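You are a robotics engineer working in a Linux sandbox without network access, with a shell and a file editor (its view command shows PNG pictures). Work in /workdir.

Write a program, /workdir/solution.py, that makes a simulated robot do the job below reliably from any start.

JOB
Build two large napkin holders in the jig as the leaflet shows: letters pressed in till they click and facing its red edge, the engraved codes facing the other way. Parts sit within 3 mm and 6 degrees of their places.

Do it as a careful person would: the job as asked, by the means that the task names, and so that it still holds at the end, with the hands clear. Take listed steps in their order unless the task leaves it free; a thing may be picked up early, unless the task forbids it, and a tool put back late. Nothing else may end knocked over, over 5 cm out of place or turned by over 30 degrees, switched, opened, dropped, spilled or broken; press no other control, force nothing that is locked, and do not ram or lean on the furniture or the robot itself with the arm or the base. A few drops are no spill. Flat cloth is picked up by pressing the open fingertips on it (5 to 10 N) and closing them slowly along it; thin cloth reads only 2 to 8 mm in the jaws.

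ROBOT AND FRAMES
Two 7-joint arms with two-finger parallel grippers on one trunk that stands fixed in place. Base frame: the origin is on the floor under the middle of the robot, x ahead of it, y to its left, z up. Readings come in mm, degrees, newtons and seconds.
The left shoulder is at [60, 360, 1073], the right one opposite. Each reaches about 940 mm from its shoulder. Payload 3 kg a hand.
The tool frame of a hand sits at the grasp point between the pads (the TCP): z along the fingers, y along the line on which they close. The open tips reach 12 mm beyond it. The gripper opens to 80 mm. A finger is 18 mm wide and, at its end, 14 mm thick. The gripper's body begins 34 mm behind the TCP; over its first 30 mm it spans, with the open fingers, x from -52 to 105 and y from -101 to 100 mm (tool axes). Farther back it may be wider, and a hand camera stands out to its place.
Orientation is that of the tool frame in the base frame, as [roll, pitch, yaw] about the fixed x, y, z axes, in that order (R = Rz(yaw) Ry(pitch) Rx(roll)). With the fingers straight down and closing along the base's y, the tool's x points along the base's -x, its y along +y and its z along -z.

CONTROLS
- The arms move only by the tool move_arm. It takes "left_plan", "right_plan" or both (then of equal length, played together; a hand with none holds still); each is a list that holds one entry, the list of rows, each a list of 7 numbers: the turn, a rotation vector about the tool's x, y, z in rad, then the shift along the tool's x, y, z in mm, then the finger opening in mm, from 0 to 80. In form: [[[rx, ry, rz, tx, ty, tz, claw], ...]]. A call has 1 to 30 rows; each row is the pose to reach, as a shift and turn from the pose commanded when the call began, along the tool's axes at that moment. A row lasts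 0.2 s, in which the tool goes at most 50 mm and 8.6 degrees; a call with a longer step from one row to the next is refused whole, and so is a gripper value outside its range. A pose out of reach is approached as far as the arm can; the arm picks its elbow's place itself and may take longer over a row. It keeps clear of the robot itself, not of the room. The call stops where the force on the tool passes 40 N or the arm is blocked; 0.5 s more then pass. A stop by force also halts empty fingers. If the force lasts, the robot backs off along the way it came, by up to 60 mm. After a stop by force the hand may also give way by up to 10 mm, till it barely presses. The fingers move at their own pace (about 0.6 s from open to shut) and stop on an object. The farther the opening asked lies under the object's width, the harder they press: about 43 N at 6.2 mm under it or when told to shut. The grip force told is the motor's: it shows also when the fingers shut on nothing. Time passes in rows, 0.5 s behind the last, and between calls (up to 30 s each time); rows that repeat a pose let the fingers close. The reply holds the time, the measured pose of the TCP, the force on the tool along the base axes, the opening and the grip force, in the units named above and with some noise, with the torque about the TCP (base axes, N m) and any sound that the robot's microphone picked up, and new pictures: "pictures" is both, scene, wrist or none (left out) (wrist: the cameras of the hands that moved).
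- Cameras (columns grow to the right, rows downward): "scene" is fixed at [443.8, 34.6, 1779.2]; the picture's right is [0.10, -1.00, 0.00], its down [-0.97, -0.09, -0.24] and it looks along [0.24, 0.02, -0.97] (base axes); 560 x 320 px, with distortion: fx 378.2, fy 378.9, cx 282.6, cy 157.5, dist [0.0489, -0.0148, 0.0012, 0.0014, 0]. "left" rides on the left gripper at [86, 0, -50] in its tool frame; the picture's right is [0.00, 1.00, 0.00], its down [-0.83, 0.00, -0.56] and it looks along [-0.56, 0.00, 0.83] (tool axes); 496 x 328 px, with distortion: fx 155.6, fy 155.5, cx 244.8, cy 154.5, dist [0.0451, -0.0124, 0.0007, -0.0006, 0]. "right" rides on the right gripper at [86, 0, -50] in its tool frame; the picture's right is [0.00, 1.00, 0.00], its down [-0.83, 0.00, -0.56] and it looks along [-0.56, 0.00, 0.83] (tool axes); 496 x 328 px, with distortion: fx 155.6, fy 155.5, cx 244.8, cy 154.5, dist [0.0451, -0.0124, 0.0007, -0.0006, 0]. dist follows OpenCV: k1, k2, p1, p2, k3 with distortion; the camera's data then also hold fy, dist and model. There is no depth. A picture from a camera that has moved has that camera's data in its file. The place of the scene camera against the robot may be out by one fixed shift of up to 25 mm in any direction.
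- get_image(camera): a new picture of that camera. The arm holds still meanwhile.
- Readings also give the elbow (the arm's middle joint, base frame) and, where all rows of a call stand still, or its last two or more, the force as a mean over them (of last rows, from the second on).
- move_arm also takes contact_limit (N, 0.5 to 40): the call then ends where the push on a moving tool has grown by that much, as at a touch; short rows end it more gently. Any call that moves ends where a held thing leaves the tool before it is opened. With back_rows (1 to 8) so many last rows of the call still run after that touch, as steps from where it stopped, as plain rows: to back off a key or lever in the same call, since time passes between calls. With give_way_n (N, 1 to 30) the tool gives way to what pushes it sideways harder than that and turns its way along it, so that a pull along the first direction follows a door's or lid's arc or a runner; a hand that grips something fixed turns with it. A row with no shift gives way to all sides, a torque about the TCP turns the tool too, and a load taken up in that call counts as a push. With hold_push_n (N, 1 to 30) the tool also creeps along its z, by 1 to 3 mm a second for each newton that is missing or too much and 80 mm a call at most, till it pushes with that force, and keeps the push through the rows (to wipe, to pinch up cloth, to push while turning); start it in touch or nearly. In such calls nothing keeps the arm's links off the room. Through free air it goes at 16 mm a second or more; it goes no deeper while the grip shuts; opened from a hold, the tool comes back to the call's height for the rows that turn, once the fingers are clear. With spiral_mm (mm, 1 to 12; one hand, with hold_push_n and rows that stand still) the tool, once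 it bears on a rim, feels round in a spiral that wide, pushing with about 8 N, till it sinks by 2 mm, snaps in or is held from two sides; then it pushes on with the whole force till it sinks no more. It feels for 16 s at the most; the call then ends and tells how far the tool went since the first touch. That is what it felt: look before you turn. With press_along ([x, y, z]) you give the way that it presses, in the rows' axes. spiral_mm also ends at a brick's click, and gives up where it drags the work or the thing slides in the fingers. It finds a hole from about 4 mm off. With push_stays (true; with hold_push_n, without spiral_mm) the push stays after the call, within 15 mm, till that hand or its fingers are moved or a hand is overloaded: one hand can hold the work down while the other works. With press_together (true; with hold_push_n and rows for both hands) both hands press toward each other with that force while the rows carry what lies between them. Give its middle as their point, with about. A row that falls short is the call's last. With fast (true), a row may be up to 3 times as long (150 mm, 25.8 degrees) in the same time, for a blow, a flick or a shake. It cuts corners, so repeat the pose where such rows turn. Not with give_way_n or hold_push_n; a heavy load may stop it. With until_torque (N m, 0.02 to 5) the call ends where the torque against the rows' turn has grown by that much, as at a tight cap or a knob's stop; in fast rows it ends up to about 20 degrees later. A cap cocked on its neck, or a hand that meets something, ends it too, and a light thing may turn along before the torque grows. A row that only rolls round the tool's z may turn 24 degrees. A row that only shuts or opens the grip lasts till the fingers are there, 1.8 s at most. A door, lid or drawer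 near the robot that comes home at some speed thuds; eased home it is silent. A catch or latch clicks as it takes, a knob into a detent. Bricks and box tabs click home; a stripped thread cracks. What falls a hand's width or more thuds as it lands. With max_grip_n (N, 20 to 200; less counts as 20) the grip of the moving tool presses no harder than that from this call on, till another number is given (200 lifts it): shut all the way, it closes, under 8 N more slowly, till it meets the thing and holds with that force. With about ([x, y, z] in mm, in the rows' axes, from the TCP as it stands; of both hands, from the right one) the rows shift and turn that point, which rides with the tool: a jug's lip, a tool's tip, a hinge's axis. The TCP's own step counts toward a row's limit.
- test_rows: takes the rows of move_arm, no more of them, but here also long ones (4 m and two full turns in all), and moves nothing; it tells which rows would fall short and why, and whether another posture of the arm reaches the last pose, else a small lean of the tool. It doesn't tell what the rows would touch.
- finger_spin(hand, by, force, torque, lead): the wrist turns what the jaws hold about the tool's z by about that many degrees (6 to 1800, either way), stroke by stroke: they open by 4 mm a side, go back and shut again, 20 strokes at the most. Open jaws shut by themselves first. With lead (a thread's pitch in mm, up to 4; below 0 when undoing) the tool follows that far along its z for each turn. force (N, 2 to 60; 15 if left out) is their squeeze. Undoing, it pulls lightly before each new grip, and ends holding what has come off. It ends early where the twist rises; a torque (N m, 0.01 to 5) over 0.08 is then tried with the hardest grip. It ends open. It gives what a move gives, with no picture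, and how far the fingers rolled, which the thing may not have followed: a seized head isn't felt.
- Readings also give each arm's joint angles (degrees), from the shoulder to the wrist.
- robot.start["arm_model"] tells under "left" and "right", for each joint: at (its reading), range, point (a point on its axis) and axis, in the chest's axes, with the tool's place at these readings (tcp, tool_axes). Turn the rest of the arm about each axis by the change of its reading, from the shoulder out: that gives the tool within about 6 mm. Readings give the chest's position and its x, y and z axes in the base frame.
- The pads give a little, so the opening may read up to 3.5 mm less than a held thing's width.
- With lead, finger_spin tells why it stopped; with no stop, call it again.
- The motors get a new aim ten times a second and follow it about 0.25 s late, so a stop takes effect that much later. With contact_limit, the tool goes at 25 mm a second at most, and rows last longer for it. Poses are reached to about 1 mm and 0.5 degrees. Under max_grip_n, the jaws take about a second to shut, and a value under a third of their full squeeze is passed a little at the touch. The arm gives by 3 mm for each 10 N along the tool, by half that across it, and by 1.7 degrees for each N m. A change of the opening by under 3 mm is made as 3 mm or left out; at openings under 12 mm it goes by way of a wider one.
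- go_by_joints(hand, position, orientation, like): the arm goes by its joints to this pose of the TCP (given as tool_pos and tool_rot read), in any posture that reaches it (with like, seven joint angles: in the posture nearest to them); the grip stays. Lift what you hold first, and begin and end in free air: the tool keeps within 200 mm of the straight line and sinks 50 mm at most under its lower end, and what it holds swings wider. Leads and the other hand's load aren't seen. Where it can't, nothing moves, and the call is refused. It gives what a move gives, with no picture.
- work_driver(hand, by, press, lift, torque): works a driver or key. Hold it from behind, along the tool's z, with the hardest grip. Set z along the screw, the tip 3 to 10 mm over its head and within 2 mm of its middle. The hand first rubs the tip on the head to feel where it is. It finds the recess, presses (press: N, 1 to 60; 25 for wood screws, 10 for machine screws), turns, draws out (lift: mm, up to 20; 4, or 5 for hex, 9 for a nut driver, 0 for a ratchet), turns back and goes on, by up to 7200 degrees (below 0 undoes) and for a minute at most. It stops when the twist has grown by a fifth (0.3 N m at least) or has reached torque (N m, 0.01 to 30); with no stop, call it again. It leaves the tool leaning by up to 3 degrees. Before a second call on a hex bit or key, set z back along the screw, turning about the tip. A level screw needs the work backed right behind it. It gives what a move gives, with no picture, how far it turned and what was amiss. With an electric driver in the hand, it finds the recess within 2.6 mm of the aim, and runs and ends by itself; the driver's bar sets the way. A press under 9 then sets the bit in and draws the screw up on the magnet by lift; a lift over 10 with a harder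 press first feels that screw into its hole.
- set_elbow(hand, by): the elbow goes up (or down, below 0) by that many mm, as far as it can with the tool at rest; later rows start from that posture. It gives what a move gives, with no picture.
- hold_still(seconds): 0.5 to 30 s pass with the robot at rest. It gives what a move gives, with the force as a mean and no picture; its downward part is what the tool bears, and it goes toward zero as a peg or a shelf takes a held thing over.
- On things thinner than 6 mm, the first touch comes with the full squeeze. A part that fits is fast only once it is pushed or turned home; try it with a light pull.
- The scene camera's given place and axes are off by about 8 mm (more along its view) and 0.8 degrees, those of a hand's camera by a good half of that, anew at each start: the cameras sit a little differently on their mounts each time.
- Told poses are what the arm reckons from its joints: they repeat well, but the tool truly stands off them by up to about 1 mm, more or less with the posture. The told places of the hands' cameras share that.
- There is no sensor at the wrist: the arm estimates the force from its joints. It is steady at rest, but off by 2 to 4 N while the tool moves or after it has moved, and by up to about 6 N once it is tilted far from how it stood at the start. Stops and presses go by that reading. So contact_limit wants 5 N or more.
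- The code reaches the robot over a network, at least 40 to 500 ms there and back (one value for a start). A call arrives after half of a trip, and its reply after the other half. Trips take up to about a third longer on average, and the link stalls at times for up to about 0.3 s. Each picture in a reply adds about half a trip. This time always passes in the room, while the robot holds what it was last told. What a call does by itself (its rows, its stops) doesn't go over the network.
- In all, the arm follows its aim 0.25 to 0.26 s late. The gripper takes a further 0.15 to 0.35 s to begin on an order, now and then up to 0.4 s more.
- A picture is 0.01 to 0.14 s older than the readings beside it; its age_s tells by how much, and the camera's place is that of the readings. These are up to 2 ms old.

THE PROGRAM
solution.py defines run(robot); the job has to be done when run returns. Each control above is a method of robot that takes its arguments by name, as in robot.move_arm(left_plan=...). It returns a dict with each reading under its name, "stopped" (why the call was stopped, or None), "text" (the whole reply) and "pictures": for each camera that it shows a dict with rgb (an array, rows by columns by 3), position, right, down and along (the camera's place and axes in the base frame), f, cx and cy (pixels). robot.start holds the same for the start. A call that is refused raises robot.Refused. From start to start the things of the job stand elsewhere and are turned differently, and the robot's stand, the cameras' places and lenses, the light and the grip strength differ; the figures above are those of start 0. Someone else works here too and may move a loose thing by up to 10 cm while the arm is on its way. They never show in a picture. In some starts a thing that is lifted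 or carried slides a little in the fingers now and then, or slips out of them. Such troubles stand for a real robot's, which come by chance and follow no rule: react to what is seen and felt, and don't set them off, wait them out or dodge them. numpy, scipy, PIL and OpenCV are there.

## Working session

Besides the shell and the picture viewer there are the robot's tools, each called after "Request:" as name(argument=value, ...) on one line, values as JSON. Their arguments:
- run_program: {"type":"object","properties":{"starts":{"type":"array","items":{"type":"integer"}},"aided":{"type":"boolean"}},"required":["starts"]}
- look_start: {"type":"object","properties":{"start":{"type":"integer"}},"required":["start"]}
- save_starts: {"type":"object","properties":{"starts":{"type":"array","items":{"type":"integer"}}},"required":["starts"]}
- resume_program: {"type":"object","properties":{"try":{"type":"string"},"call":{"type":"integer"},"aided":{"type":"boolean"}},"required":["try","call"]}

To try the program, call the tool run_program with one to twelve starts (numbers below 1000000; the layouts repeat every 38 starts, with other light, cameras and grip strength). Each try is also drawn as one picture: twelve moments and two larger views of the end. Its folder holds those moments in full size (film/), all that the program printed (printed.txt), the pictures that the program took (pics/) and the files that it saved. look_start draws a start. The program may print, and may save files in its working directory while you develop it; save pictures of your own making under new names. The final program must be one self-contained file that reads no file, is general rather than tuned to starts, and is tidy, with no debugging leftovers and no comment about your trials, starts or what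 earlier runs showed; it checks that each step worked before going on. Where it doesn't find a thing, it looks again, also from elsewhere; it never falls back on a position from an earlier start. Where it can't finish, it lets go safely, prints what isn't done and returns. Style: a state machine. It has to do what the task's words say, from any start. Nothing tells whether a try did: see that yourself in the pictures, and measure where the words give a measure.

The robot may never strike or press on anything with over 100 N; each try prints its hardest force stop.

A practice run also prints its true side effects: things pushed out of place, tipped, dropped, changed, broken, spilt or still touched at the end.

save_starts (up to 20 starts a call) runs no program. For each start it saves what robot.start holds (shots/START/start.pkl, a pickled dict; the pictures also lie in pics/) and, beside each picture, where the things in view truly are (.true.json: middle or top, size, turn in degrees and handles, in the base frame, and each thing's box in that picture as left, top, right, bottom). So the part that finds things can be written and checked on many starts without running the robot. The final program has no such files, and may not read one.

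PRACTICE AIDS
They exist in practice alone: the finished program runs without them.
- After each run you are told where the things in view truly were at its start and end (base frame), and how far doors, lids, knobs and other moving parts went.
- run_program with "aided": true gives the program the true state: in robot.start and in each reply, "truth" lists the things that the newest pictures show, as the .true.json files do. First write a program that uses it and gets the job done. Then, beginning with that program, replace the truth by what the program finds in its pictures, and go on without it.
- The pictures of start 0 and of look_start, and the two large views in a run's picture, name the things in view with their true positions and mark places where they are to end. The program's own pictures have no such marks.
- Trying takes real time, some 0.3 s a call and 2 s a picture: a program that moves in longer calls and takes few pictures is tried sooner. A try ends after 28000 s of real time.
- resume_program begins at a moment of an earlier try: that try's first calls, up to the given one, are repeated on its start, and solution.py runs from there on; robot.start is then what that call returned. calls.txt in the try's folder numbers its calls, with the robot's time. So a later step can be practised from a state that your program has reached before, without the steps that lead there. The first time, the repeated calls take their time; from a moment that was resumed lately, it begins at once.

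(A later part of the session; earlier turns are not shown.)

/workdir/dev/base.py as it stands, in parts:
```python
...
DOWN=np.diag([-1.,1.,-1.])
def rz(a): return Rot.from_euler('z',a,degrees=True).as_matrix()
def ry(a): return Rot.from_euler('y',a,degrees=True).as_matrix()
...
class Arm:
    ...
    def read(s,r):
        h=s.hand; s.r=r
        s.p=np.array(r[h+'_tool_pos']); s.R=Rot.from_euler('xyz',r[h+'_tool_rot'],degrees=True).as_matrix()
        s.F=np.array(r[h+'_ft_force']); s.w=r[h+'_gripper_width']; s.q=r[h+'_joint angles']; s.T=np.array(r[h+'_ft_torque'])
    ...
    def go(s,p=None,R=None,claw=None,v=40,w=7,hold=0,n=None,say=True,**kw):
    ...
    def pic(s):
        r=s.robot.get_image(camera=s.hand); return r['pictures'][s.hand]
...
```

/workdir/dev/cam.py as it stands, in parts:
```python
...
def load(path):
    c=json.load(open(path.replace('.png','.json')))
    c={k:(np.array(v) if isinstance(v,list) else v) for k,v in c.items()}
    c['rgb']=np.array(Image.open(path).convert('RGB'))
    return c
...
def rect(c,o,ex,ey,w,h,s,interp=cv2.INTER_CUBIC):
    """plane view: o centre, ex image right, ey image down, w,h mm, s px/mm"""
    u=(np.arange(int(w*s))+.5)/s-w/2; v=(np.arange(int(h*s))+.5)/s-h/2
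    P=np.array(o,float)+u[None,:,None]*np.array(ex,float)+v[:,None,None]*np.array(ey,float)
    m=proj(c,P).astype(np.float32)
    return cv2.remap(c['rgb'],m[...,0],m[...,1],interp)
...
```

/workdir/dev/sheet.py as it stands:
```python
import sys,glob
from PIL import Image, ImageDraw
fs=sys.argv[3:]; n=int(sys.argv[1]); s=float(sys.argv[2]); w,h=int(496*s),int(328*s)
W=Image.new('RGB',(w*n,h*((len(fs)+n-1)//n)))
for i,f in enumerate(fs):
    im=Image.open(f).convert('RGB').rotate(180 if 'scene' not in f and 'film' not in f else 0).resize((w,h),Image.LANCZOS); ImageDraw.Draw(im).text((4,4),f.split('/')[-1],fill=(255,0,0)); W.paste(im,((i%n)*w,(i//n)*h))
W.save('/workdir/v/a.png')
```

Request:
run_program(starts=[36], aided=true)

```text
start 36: the program ran to its end; ended at 58 s after 51 calls; force stops 0; side effects: none; picture: runs/005_start36/film.png
truly, at the start (base frame, mm): large slotted foot middle [505.0, 270.0, 758.0], turned -90.0 degrees; large engraved plate middle [595.0, 270.0, 804.0], turned -90.0 degrees; large drilled plate middle [728.0, 270.0, 797.0], turned -90.0 degrees; large slotted foot middle [505.0, -360.0, 758.0], turned -90.0 degrees; large engraved plate middle [595.0, -360.0, 804.0], turned -90.0 degrees; large drilled plate middle [728.0, -360.0, 797.0], turned -90.0 degrees; large letter k middle [576.0, 96.0, 755.0], turned -90.0 degrees; large letter n middle [576.0, 24.0, 755.0], turned -90.0 degrees; large digit eight middle [508.0, 60.0, 755.0], turned -90.0 degrees; large digit five middle [508.0, 112.0, 755.0], turned -90.0 degrees; large digit eight middle [508.0, 8.0, 755.0], turned -90.0 degrees; large letter k middle [576.0, -186.0, 755.0], turned -90.0 degrees; large letter n middle [576.0, -114.0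, 755.0], turned -90.0 degrees; large digit eight middle [508.0, -98.0, 755.0], turned -90.0 degrees; large digit five middle [508.0, -202.0, 755.0], turned -90.0 degrees; large digit eight middle [508.0, -150.0, 755.0], turned -90.0 degrees
truly, at the end (base frame, mm): large slotted foot middle [505.0, 270.0, 758.0], turned -90.0 degrees; large engraved plate middle [595.0, 270.0, 804.0], turned -90.0 degrees; large drilled plate middle [728.0, 270.0, 797.0], turned -90.0 degrees; large slotted foot middle [505.0, -360.0, 758.0], turned -90.0 degrees; large engraved plate middle [595.0, -360.0, 804.0], turned -90.0 degrees; large drilled plate middle [728.0, -360.0, 797.0], turned -90.0 degrees; large letter k middle [576.0, 96.0, 755.0], turned -90.0 degrees; large letter n middle [576.0, 24.0, 755.0], turned -90.0 degrees; large digit eight middle [508.0, 60.0, 755.0], turned -90.0 degrees; large digit five middle [508.0, 112.0, 755.0], turned -90.0 degrees; large digit eight middle [508.0, 8.0, 755.0], turned -90.0 degrees; large letter k middle [576.0, -186.0, 755.0], turned -90.0 degrees; large letter n middle [576.0, -114.0, 755.0], turned -90.0 degrees; large digit eight middle [508.0, -98.0, 755.0], turned -90.0 degrees; large digit five middle [508.0, -202.0, 755.0], turned -90.0 degrees; large digit eight middle [508.0, -150.0, 755.0], turned -90.0 degrees

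left t 35.4 aim [470.  60. 770.] err [0.5 0.  0.4] rot [-0.31  0.2  -0.06] F [-0.6 -0.4 -0.6] w 80.0 q [97.6, 53.3, -50.3, 145.2, -4.6, -23.7, 72.6] stop None
left t 37.7 aim [500.  60. 850.] err [-0.5 -0.4  0.5] rot [ 0.1 -0.1  0. ] F [-1.4 -0.7  1.3] w 80.0 q [34.6, 18.5, -0.2, 131.1, -0.1, 30.4, 34.5] stop None
left t 40.0 aim [730.  45. 790.] err [ 0.1  1.3 -0.2] rot [0.2 0.  0.2] F [-2.   0.8  0.9] w 80.0 q [25.9, 55.4, -1.0, 75.3, 0.9, 49.4, 24.9] stop None
left t 41.8 aim [730. -45. 820.] err [-0.6 -0.8 -0.3] rot [ 0.1 -0.1 -0.2] F [-0.2  0.4  1.1] w 80.0 q [31.5, 63.2, -0.4, 56.0, 0.2, 60.8, 31.0] stop None
left t 43.8 aim [700.  45. 850.] err [-0.5  0.6 -0.3] rot [-0.3  0.1  0.2] F [-0.2  0.4  0.4] w 80.0 q [26.6, 44.0, -0.6, 86.4, 1.0, 49.6, 25.8] stop None
left t 45.5 aim [700.  45. 950.] err [ 0.6  0.  -0.8] rot [0.1 0.1 0.1] F [-1.  -0.1 -0.2] w 80.0 q [26.6, 36.1, -0.6, 84.3, 0.7, 59.6, 26.0] stop None
left t 48.2 aim [600. 400. 950.] err [1.5 0.  0.3] rot [-0.2 -0.  -0.2] F [-0.8 -0.9  1.8] w 80.0 q [5.4, 8.5, -9.8, 127.1, 2.6, 44.7, -6.0] stop None
left t 52.2 aim [728. 420. 900.] err [-0.3  0.6 -0.3] rot [0.1  0.14 0.06] F [-0.8  0.2  1.5] w 80.0 q [-24.2, 41.3, 11.0, 88.0, 38.4, 70.0, -124.7] stop None
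left t 54.0 aim [728. 400. 820.] err [ 0.6 -0.1 -0.1] rot [-0.   -0.49 -0.11] F [-2.6  0.4  2.8] w 80.0 q [-21.6, 48.5, 10.4, 87.8, 40.7, 63.3, -129.2] stop None
left t 56.1 aim [600. 400. 820.] err [ 0.  -0.2  1.1] rot [-0.    0.07 -0.07] F [ 0.1 -0.7  1.4] w 80.0 q [-26.8, 31.8, 11.9, 117.5, 45.9, 56.2, -140.7] stop None
left t 57.9 aim [505. 400. 800.] err [0.  0.  0.4] rot [ 0.    0.14 -0.14] F [-0.7  0.1  0.6] w 80.0 q [-30.3, 24.8, 12.4, 133.9, 50.3, 51.5, -151.0] stop None
time_s: 57.9
left_tool_pos: [505.0, 400.0, 800.4]
left_tool_rot: [-179.8, 45.0, 90.0]
left_ft_force: [-0.7, 0.1, 0.6]
left_ft_torque: [-0.2, -0.08, 0.02]
left_gripper_width: 80.0
left_gripper_force: 0.1
left_joint angles: [-30.3, 24.8, 12.4, 133.9, 50.3, 51.5, -151.0]
left_elbow: [247.1, 448.8, 1326.2]
right_tool_pos: [449.5, -450.1, 1050.2]
right_tool_rot: [-179.9, 0.0, -179.9]
right_ft_force: [-1.4, -1.0, 0.0]
right_ft_torque: [-0.02, -0.21, 0.05]
right_gripper_width: 80.0
right_gripper_force: 0.1
right_joint angles: [-4.3, -24.8, -8.2, 147.1, -4.3, 57.4, -9.7]
right_elbow: [1.0, -366.9, 1394.1]
left joints allow a turn about the tool's z of: [60.0, -270.0]
chest position: [0.1, 0.1, 1073.1]
chest axes: [[1.0, 0.0001, 0.0], [-0.0001, 1.0, 0.0], [0.0, 0.0, 1.0]]
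```

```bash
cd /workdir; python3 dev/sheet.py 4 0.9 $(ls runs/005_start36/pics/*left.png | tail -n +2)
```

```text
(no output)
```

View /workdir/v/a.png

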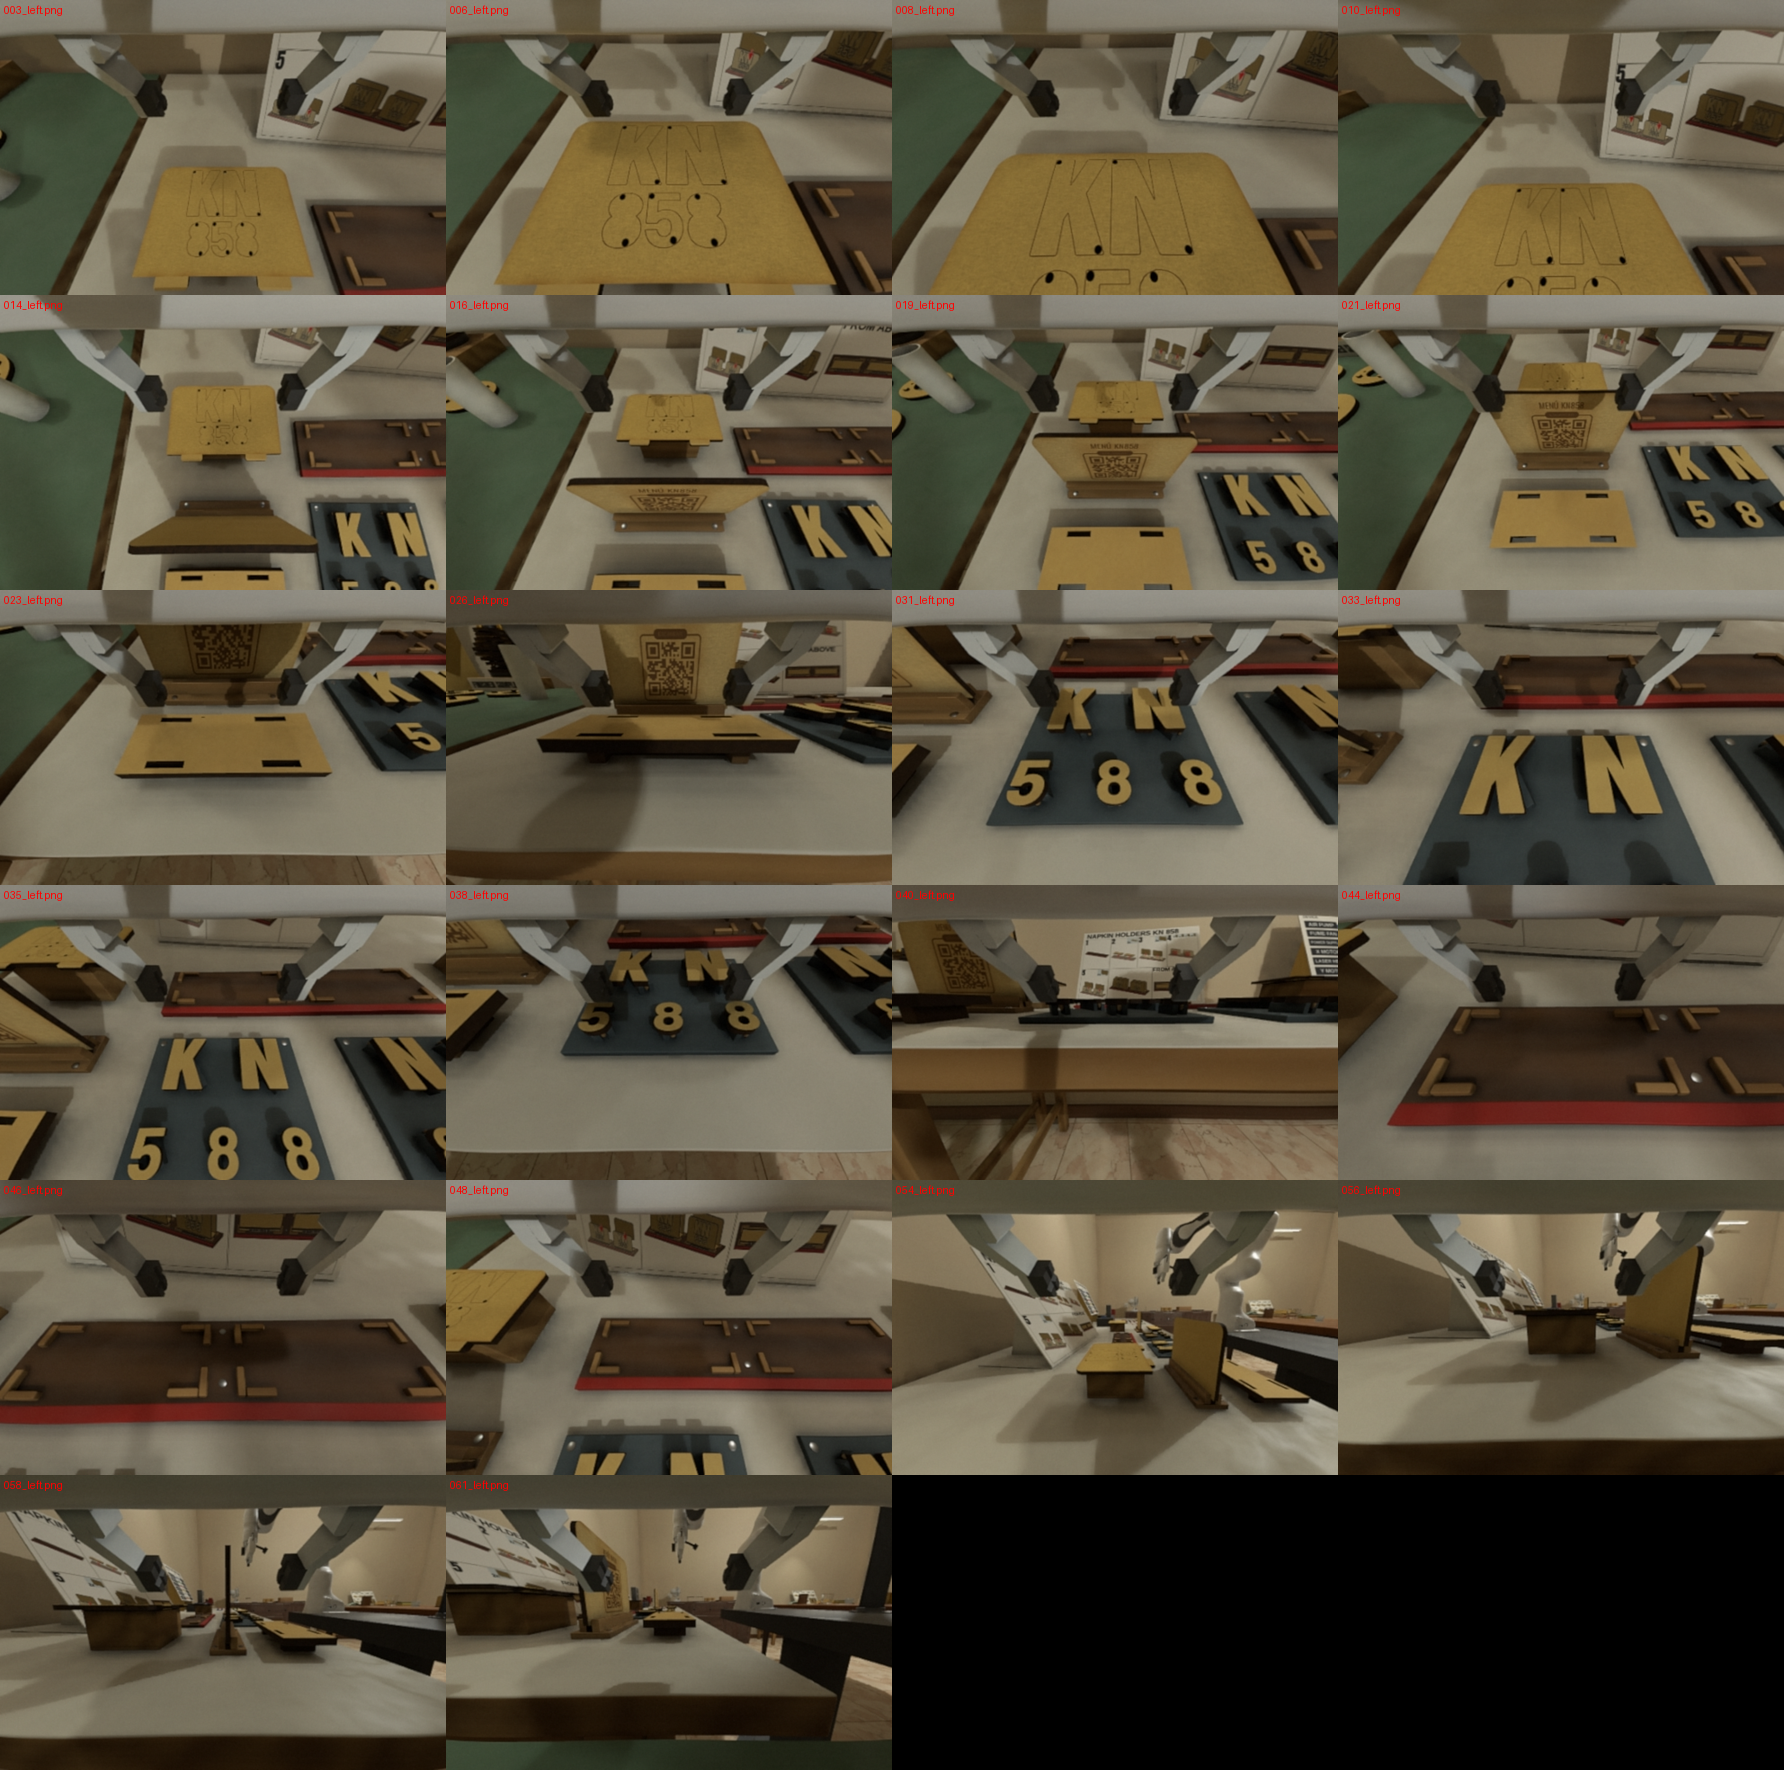

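```bash
cd /workdir; cat >> dev/cam.py <<'E'
def grid(im,w,h,s,step=10):
    from PIL import ImageDraw
    im=Image.fromarray(im); d=ImageDraw.Draw(im)
    for u in range(-int(w/2)//step*step,int(w/2)+1,step):
        x=(u+w/2)*s; d.line([x,0,x,8],fill=(0,255,255)); d.text((x+2,8),str(u),fill=(0,255,255))
        for v in range(-int(h/2)//step*step,int(h/2)+1,step):
            y=(v+h/2)*s; d.ellipse([x-1,y-1,x+1,y+1],fill=(0,255,255))
    for v in range(-int(h/2)//step*step,int(h/2)+1,step):
        y=(v+h/2)*s; d.text((2,y),str(-v),fill=(0,255,255))
    return np.array(im)
def top(c,o,w,h,s,g=True,gain=1.5):
    im=np.clip(rect(c,o,(0,-1,0),(-1,0,0),w,h,s)*gain,0,255).astype(np.uint8)
    return grid(im,w,h,s) if g else im
def show(rows,f='/workdir/v/a.png'):
    R=[]
    for r in rows:
        H=max(i.shape[0] for i in r); R.append(np.hstack([np.pad(i,((0,H-i.shape[0]),(0,0),(0,0))) for i in r]))
    W=max(i.shape[1] for i in R); Image.fromarray(np.vstack([np.pad(i,((0,0),(0,W-i.shape[1]),(0,0))) for i in R])).save(f)
E
python3 - <<'E'
import sys; sys.path.insert(0,'/workdir/dev')
from cam import *
L=lambda n: load(f'/workdir/runs/005_start36/pics/{n:03d}_left.png')
show([[top(L(6),(728,270,799.5),170,130,5),top(L(3),(728,270,799.5),170,130,5)],[top(L(31),(545,60,760.3),170,140,5),top(L(33),(545,60,760.3),170,140,5)]])
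E
```

```text
(no output)
```

View /workdir/v/a.png

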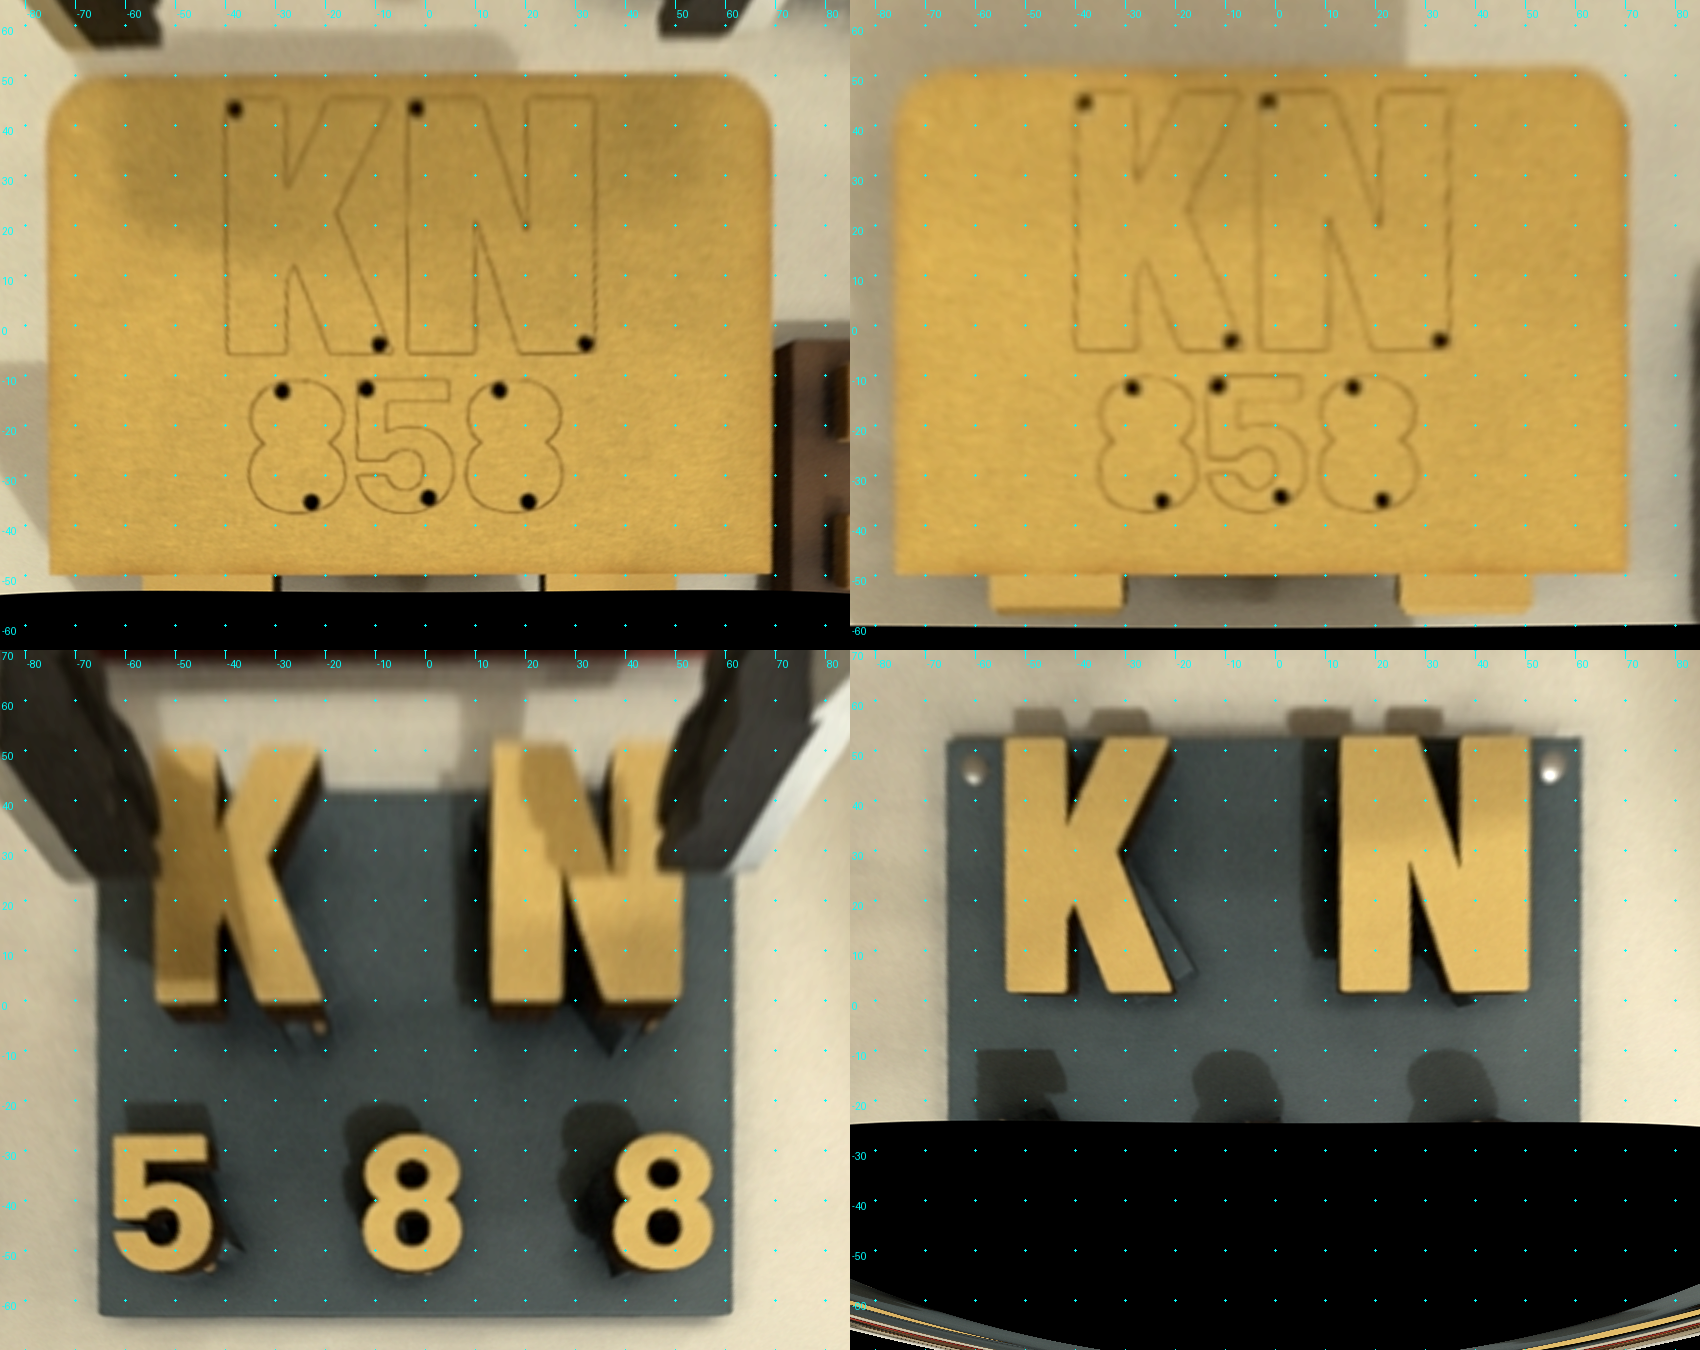

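```bash
cd /workdir; cat > dev/e3.py <<'E'
def run(robot):
    L=Arm(robot,'left'); R=Arm(robot,'right')
    R.go([450,-450,1050],DOWN,say=False)
    log=[]
    def v(p,Rm=DOWN,tag='',**k):
        L.go(p,Rm,hold=2,say=False,**k); c=L.pic(); log.append(dict(tag=tag,cam=c,p=L.p,R=L.R,w=L.w,q=L.q))
        if np.linalg.norm(L.p-p)>2: print('short',p,L.p)
    def at(c,d,yaw,tilt,tag,off=(0,0,0)):
        Rm=ry(-tilt)@rz(yaw)@DOWN
        axis=Rm@np.array([-.3,0,.954]); cam=np.array(c)-axis*d+off
        v(cam-Rm@np.array([86,0,-50.]),Rm,tag)
    P=(728,270,800)
    L.go([760,270,930],DOWN,say=False)
    for off in [(0,0,0),(25,0,0),(0,30,0),(0,-30,0),(0,0,50)]: at(P,125,0,0,'plate',off)
    at(P,135,0,-20,'plate'); at(P,150,0,15,'plate')
    for yaw in (-45,-90,-135): at(P,135,yaw,0,'plate')
    print(L.q, L.r['text'][-300:])
    for yaw in (-90,0,45,90,135,180): at(P,135,yaw,0,'plate'); print(yaw,L.q)
    for off in [(0,0,0),(25,0,0),(-15,0,0),(0,30,0),(0,-30,0),(0,0,50)]: at(P,125,180,22,'plate',off)
    L.go([650,150,950],say=False)
    for c in [(576,96,760),(576,24,760),(508,112,760),(508,60,760),(508,8,760)]:
        at(c,115,180,22,'char'); at(c,115,180,22,'char',(-25,0,0)); at(c,80,180,0,'char')
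    print(L.q)
    L.go([600,100,900],say=False)
    at((505,270,763),200,180,0,'foot');at((505,270,763),110,180,0,'foot');at((505,270,763),130,180,22,'foot')
    L.go([500,270,950],say=False)
    L.go([640,50,950],say=False)
    for y in (45,-45):
        at((690,y,750),130,180,22,'jig'); at((690,y,750),110,180,0,'jig')
    Rm=ry(-22)@rz(180)@DOWN
    v([700,45,900],Rm,'x'); L.go([800,270,950],Rm,say=False)
    for w in (80,60,40,20,0): v([760,270,850],Rm,'finger',claw=w); v([760,270,850],Rm,'finger',claw=w)
    for d in [(1,0,0),(1,0,0),(-.5,0,0),(0,.5,0),(0,-.3,0),(0,0,.3),(0,0,-1),(0,0,0),(0,0,0)]:
        p0=L.p.copy(); rows=[[0,0,0,*map(float,L.R.T@np.array(d)),0]]*2
        L.read(robot.move_arm(left_plan=[rows])); print(d,np.round(L.p-p0,1),L.r['left_tool_rot'],L.F)
    pickle.dump(log,open('log.pkl','wb'))
E
cat dev/base.py dev/e3.py > solution.py
```

```text
(no output)
```

Request:
run_program(starts=[36])

```text
start 36: the program ran to its end; ended at 110 s after 126 calls; force stops 0; side effects: none; picture: runs/006_start36/film.png
truly, at the start (base frame, mm): large slotted foot middle [505.0, 270.0, 758.0], turned -90.0 degrees; large engraved plate middle [595.0, 270.0, 804.0], turned -90.0 degrees; large drilled plate middle [728.0, 270.0, 797.0], turned -90.0 degrees; large slotted foot middle [505.0, -360.0, 758.0], turned -90.0 degrees; large engraved plate middle [595.0, -360.0, 804.0], turned -90.0 degrees; large drilled plate middle [728.0, -360.0, 797.0], turned -90.0 degrees; large letter k middle [576.0, 96.0, 755.0], turned -90.0 degrees; large letter n middle [576.0, 24.0, 755.0], turned -90.0 degrees; large digit eight middle [508.0, 60.0, 755.0], turned -90.0 degrees; large digit five middle [508.0, 112.0, 755.0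], turned -90.0 degrees; large digit eight middle [508.0, 8.0, 755.0], turned -90.0 degrees; large letter k middle [576.0, -186.0, 755.0], turned -90.0 degrees; large letter n middle [576.0, -114.0, 755.0], turned -90.0 degrees; large digit eight middle [508.0, -98.0, 755.0], turned -90.0 degrees; large digit five middle [508.0, -202.0, 755.0], turned -90.0 degrees; large digit eight middle [508.0, -150.0, 755.0], turned -90.0 degrees
truly, at the end (base frame, mm): large slotted foot middle [505.0, 270.0, 758.0], turned -90.0 degrees; large engraved plate middle [595.0, 270.0, 804.0], turned -90.0 degrees; large drilled plate middle [728.0, 270.0, 797.0], turned -90.0 degrees; large slotted foot middle [505.0, -360.0, 758.0], turned -90.0 degrees; large engraved plate middle [595.0, -360.0, 804.0], turned -90.0 degrees; large drilled plate middle [728.0, -360.0, 797.0], turned -90.0 degrees; large letter k middle [576.0, 96.0, 755.0], turned -90.0 degrees; large letter n middle [576.0, 24.0, 755.0], turned -90.0 degrees; large digit eight middle [508.0, 60.0, 755.0], turned -90.0 degrees; large digit five middle [508.0, 112.0, 755.0], turned -90.0 degrees; large digit eight middle [508.0, 8.0, 755.0], turned -90.0 degrees; large letter k middle [576.0, -186.0, 755.0], turned -90.0 degrees; large letter n middle [576.0, -114.0, 755.0], turned -90.0 degrees; large digit eight middle [508.0, -98.0, 755.0], turned -90.0 degrees; large digit five middle [508.0, -202.0, 755.0], turned -90.0 degrees; large digit eight middle [508.0, -150.0, 755.0], turned -90.0 degrees
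hort [657.09007646 240.         846.03906215] [689.3 290.2 877.8]
short [657.09007646 270.         896.03906215] [689.3 290.2 877.8]
short [505.8822718  96.        796.0699084] [687.5 285.4 879.1]
short [480.8822718  96.        796.0699084] [686.7 284.2 877.5]
short [514.    96.   786.32] [685.8 283.2 877.8]
short [505.8822718  24.        796.0699084] [684.9 281.7 877.3]
short [480.8822718  24.        796.0699084] [683.7 280.9 876.7]
short [514.    24.   786.32] [682.5 279.7 876.9]
short [437.8822718 112.        796.0699084] [680.6 277.8 875.9]
short [412.8822718 112.        796.0699084] [677.7 274.8 875.5]
short [446.   112.   786.32] [672.4 272.5 873.5]
short [437.8822718  60.        796.0699084] [670.9 270.7 873.1]
short [412.8822718  60.        796.0699084] [669.9 270.  872.1]
short [446.    60.   786.32] [668.2 268.9 872.3]
short [437.8822718   8.        796.0699084] [667.4 267.5 872.1]
short [412.8822718   8.        796.0699084] [666.7 266.9 871.8]
short [446.     8.   786.32] [665.2 265.4 871.8]
[75.4, 86.1, -88.3, 109.2, 88.9, 85.9, 118.9]
short [479.  270.  903.8] [664.  263.9 871.7]
short [452.   270.   817.94] [662.3 263.8 872. ]
short [433.69397879 270.         814.02363902] [654.6 264.2 869.9]
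short [618.69397879  45.         801.02363902] [530.1 225.2 948.2]
short [637.    45.   804.94] [531.8 223.8 946.2]
short [618.69397879 -45.         801.02363902] [531.7 222.8 945.6]
short [637.   -45.   804.94] [532.3 222.3 944.5]
short [700, 45, 900] [533.9 220.8 944.4]
short [760, 270, 850] [548.6 227.3 942. ]
short [760, 270, 850] [556.8 231.8 938.3]
short [760, 270, 850] [560.7 233.3 936.3]
short [760, 270, 850] [564.6 236.1 935. ]
short [760, 270, 850] [568.7 237.4 933.1]
short [760, 270, 850] [572.2 239.6 930.9]
short [760, 270, 850] [576.  241.5 930. ]
short [760, 270, 850] [579.3 242.6 928. ]
short [760, 270, 850] [587.8 244.4 924.6]
short [760, 270, 850] [590.  245.  923.3]
(1, 0, 0) [1.4 0.4 0.2] [179.9, -8.7, -24.8] [-1.9  0.8  0.9]
(1, 0, 0) [ 1.1 -0.8 -0.3] [179.9, -8.7, -24.8] [-1.6  0.7  1.1]
(-0.5, 0, 0) [0.  0.1 0.1] [179.9, -8.7, -24.8] [-1.6  0.7  1. ]
(0, 0.5, 0) [-1.2  0.4 -0.3] [179.9, -8.7, -24.8] [-0.6 -0.2  1. ]
(0, -0.3, 0) [0.  0.1 0.1] [179.9, -8.7, -24.8] [-0.7 -0.2  1. ]
(0, 0, 0.3) [0. 0. 0.] [179.9, -8.7, -24.8] [-0.7 -0.2  1. ]
(0, 0, -1) [ 0.2  0.2 -0.8] [179.9, -8.7, -24.8] [ 0.2 -0.6  1.4]
(0, 0, 0) [-0.1  0.   0. ] [179.9, -8.7, -24.8] [ 0.2 -0.6  1.3]
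(0, 0, 0) [ 0.1 -0.1  0. ] [179.9, -8.7, -24.8] [ 0.1 -0.5  1.4]
```

```bash
cd /workdir; python3 - <<'E'
s=open('dev/e3.py').read()
s=s.replace("print('short',p,L.p)","print('short',p,L.p); pickle.dump(log,open('log.pkl','wb')); 1/0")
s=s.replace("""    for yaw in (-45,-90,-135): at(P,135,yaw,0,'plate')
    print(L.q, L.r['text'][-300:])
    for yaw in (-90,0,45,90,135,180): at(P,135,yaw,0,'plate'); print(yaw,L.q)
""","""    for yaw in (45,80,0,-45,-90,-135,-180): at(P,135,yaw,0,'plate'); print(yaw,L.q)
""")
open('dev/e3.py','w').write(s)
E
cat dev/base.py dev/e3.py > solution.py
```

```text
(no output)
```

Request:
run_program(starts=[36])

```text
start 36: the program crashed; ended at 15 s after 14 calls; force stops 0; side effects: none; picture: runs/007_start36/film.png
truly, at the start (base frame, mm): large slotted foot middle [505.0, 270.0, 758.0], turned -90.0 degrees; large engraved plate middle [595.0, 270.0, 804.0], turned -90.0 degrees; large drilled plate middle [728.0, 270.0, 797.0], turned -90.0 degrees; large slotted foot middle [505.0, -360.0, 758.0], turned -90.0 degrees; large engraved plate middle [595.0, -360.0, 804.0], turned -90.0 degrees; large drilled plate middle [728.0, -360.0, 797.0], turned -90.0 degrees; large letter k middle [576.0, 96.0, 755.0], turned -90.0 degrees; large letter n middle [576.0, 24.0, 755.0], turned -90.0 degrees; large digit eight middle [508.0, 60.0, 755.0], turned -90.0 degrees; large digit five middle [508.0, 112.0, 755.0], turned -90.0 degrees; large digit eight middle [508.0, 8.0, 755.0], turned -90.0 degrees; large letter k middle [576.0, -186.0, 755.0], turned -90.0 degrees; large letter n middle [576.0, -114.0, 755.0], turned -90.0 degrees; large digit eight middle [508.0, -98.0, 755.0], turned -90.0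 degrees; large digit five middle [508.0, -202.0, 755.0], turned -90.0 degrees; large digit eight middle [508.0, -150.0, 755.0], turned -90.0 degrees
truly, at the end (base frame, mm): large slotted foot middle [505.0, 270.0, 758.0], turned -90.0 degrees; large engraved plate middle [595.0, 270.0, 804.0], turned -90.0 degrees; large drilled plate middle [728.0, 270.0, 797.0], turned -90.0 degrees; large slotted foot middle [505.0, -360.0, 758.0], turned -90.0 degrees; large engraved plate middle [595.0, -360.0, 804.0], turned -90.0 degrees; large drilled plate middle [728.0, -360.0, 797.0], turned -90.0 degrees; large letter k middle [576.0, 96.0, 755.0], turned -90.0 degrees; large letter n middle [576.0, 24.0, 755.0], turned -90.0 degrees; large digit eight middle [508.0, 60.0, 755.0], turned -90.0 degrees; large digit five middle [508.0, 112.0, 755.0], turned -90.0 degrees; large digit eight middle [508.0, 8.0, 755.0], turned -90.0 degrees; large letter k middle [576.0, -186.0, 755.0], turned -90.0 degrees; large letter n middle [576.0, -114.0, 755.0], turned -90.0 degrees; large digit eight middle [508.0, -98.0, 755.0], turned -90.0 degrees; large digit five middle [508.0, -202.0, 755.0], turned -90.0 degrees; large digit eight middle [508.0, -150.0, 755.0], turned -90.0 degrees
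short [797.70378134 270.         858.47646507] [795.4 269.9 865.6]
Traceback (most recent call last):
  File "solution.py", line 46, in run
    at(P,135,0,-20,'plate'); at(P,150,0,15,'plate')
    ~~^^^^^^^^^^^^^^^^^^^^^
  File "solution.py", line 42, in at
    v(cam-Rm@np.array([86,0,-50.]),Rm,tag)
    ~^^^^^^^^^^^^^^^^^^^^^^^^^^^^^^^^^^^^^
  File "solution.py", line 38, in v
    if np.linalg.norm(L.p-p)>2: print('short',p,L.p); pickle.dump(log,open('log.pkl','wb')); 1/0
                                                                                             ~^~
ZeroDivisionError: division by zero
```

```bash
cd /workdir; cat > dev/kin.py <<'E'
import numpy as np
from scipy.spatial.transform import Rotation as Rot
def wrist_dist(hand,p,R):
    S=np.array([60,360 if hand=='left' else -360,1073.]); z=R[:,2]; v=np.array(p)-207*z-S; a=v@z; b=np.sqrt(v@v-a*a)
    return np.hypot(a,b-88)
E
sed -i "s/at(P,135,0,-20,'plate'); at(P,150,0,15/at(P,135,0,-8,'plate'); at(P,150,0,15/" dev/e3.py; cat dev/base.py dev/e3.py > solution.py
python3 - <<'E'
import sys; sys.path.insert(0,'/workdir/dev')
from base import *; from kin import *
print(wrist_dist('left',[795.4,269.9,865.6],ry(20)@DOWN), wrist_dist('left',[881.4,76.5,911.7],ry(-20)@DOWN))
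for t in (0,10,15,20,25): print(t,[round(wrist_dist('left',[x+223+21,y,810],ry(-t)@DOWN)) for x,y in ((655,255),(605,205),(555,205))])
E
```

```text
728.6562026081339 719.0091670301705
0 [760, 718, 669]
10 [727, 686, 638]
15 [713, 672, 623]
20 [699, 659, 611]
25 [688, 648, 600]
```

Request:
run_program(starts=[36])

```text
start 36: the program ran to its end; ended at 137 s after 122 calls; force stops 0; side effects: none; picture: runs/008_start36/film.png
truly, at the start (base frame, mm): large slotted foot middle [505.0, 270.0, 758.0], turned -90.0 degrees; large engraved plate middle [595.0, 270.0, 804.0], turned -90.0 degrees; large drilled plate middle [728.0, 270.0, 797.0], turned -90.0 degrees; large slotted foot middle [505.0, -360.0, 758.0], turned -90.0 degrees; large engraved plate middle [595.0, -360.0, 804.0], turned -90.0 degrees; large drilled plate middle [728.0, -360.0, 797.0], turned -90.0 degrees; large letter k middle [576.0, 96.0, 755.0], turned -90.0 degrees; large letter n middle [576.0, 24.0, 755.0], turned -90.0 degrees; large digit eight middle [508.0, 60.0, 755.0], turned -90.0 degrees; large digit five middle [508.0, 112.0, 755.0], turned -90.0 degrees; large digit eight middle [508.0, 8.0, 755.0], turned -90.0 degrees; large letter k middle [576.0, -186.0, 755.0], turned -90.0 degrees; large letter n middle [576.0, -114.0, 755.0], turned -90.0 degrees; large digit eight middle [508.0, -98.0, 755.0], turned -90.0 degrees; large digit five middle [508.0, -202.0, 755.0], turned -90.0 degrees; large digit eight middle [508.0, -150.0, 755.0], turned -90.0 degrees
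truly, at the end (base frame, mm): large slotted foot middle [505.0, 270.0, 758.0], turned -90.0 degrees; large engraved plate middle [595.0, 270.0, 804.0], turned -90.0 degrees; large drilled plate middle [728.0, 270.0, 797.0], turned -90.0 degrees; large slotted foot middle [505.0, -360.0, 758.0], turned -90.0 degrees; large engraved plate middle [595.0, -360.0, 804.0], turned -90.0 degrees; large drilled plate middle [728.0, -360.0, 797.0], turned -90.0 degrees; large letter k middle [576.0, 96.0, 755.0], turned -90.0 degrees; large letter n middle [576.0, 24.0, 755.0], turned -90.0 degrees; large digit eight middle [508.0, 60.0, 755.0], turned -90.0 degrees; large digit five middle [508.0, 112.0, 755.0], turned -90.0 degrees; large digit eight middle [508.0, 8.0, 755.0], turned -90.0 degrees; large letter k middle [576.0, -186.0, 755.0], turned -90.0 degrees; large letter n middle [576.0, -114.0, 755.0], turned -90.0 degrees; large digit eight middle [508.0, -98.0, 755.0], turned -90.0 degrees; large digit five middle [508.0, -202.0, 755.0], turned -90.0 degrees; large digit eight middle [508.0, -150.0, 755.0], turned -90.0 degrees
45 [10.2, 39.7, -6.6, 89.6, 5.1, 51.0, 46.8]
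80 [15.1, 36.0, -13.0, 97.1, 10.6, 47.9, 77.4]
0 [5.8, 42.7, 1.8, 84.0, -1.8, 53.6, 8.5]
-45 [1.4, 41.5, 10.5, 86.9, -8.6, 52.4, -30.5]
-90 [-4.9, 37.7, 19.0, 95.5, -15.3, 49.4, -69.6]
-135 [-14.4, 34.3, 27.8, 104.1, -20.7, 47.0, -111.3]
-180 [-24.7, 33.7, 35.6, 108.6, -27.1, 46.0, -154.2]
[12.5, 30.1, 26.3, 130.5, -31.4, 24.9, -115.6]
(1, 0, 0) [ 0.7 -0.8 -0.3] [179.9, -22.0, -0.2] [ 0.4 -0.5  0. ]
(1, 0, 0) [1.6 0.1 0. ] [179.9, -22.0, -0.2] [ 0.  -0.2  1.6]
(-0.5, 0, 0) [-0.5  0.2 -0.1] [179.9, -22.0, -0.2] [ 1.2 -1.3  0.9]
(0, 0.5, 0) [ 0.  -0.1 -0.1] [179.9, -22.0, -0.2] [ 1.2 -1.3  1. ]
(0, -0.3, 0) [0.  0.1 0.1] [179.9, -22.0, -0.2] [ 1.2 -1.3  0.9]
(0, 0, 0.3) [0. 0. 0.] [179.9, -22.0, -0.2] [ 1.2 -1.4  0.9]
(0, 0, -1) [-0.4  0.  -0.9] [179.9, -22.0, -0.2] [0.  0.2 0.6]
(0, 0, 0) [0.  0.  0.1] [179.9, -22.0, -0.2] [0.  0.2 0.6]
(0, 0, 0) [0. 0. 0.] [179.9, -22.0, -0.2] [0.  0.2 0.6]
```

```bash
cd /workdir; ls runs/008_start36; ls; python3 - <<'E'
import pickle,glob,sys
sys.path.insert(0,'dev')
from cam import *
f=(glob.glob('runs/008_start36/**/log.pkl',recursive=True)+['log.pkl'])[0]
log=pickle.load(open(f,'rb')); pickle.dump(log,open('dev/log36.pkl','wb'))
print([(i,l['tag']) for i,l in enumerate(log)])
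g=lambda i: np.clip(log[i]['cam']['rgb']*1.4,0,255).astype(np.uint8)
show([[g(14),g(20),g(21)],[g(23),g(26),g(28)],[g(36),g(38),g(39)],[g(43),g(47),g(51)]])
E
```

```text
calls.txt
film
film.png
log.pkl
pics
printed.txt
solution.py
dev
pics
runs
shots
solution.py
start0
v
[(0, 'plate'), (1, 'plate'), (2, 'plate'), (3, 'plate'), (4, 'plate'), (5, 'plate'), (6, 'plate'), (7, 'plate'), (8, 'plate'), (9, 'plate'), (10, 'plate'), (11, 'plate'), (12, 'plate'), (13, 'plate'), (14, 'plate'), (15, 'plate'), (16, 'plate'), (17, 'plate'), (18, 'plate'), (19, 'plate'), (20, 'char'), (21, 'char'), (22, 'char'), (23, 'char'), (24, 'char'), (25, 'char'), (26, 'char'), (27, 'char'), (28, 'char'), (29, 'char'), (30, 'char'), (31, 'char'), (32, 'char'), (33, 'char'), (34, 'char'), (35, 'foot'), (36, 'foot'), (37, 'foot'), (38, 'jig'), (39, 'jig'), (40, 'jig'), (41, 'jig'), (42, 'x'), (43, 'finger'), (44, 'finger'), (45, 'finger'), (46, 'finger'), (47, 'finger'), (48, 'finger'), (49, 'finger'), (50, 'finger'), (51, 'finger'), (52, 'finger')]
```

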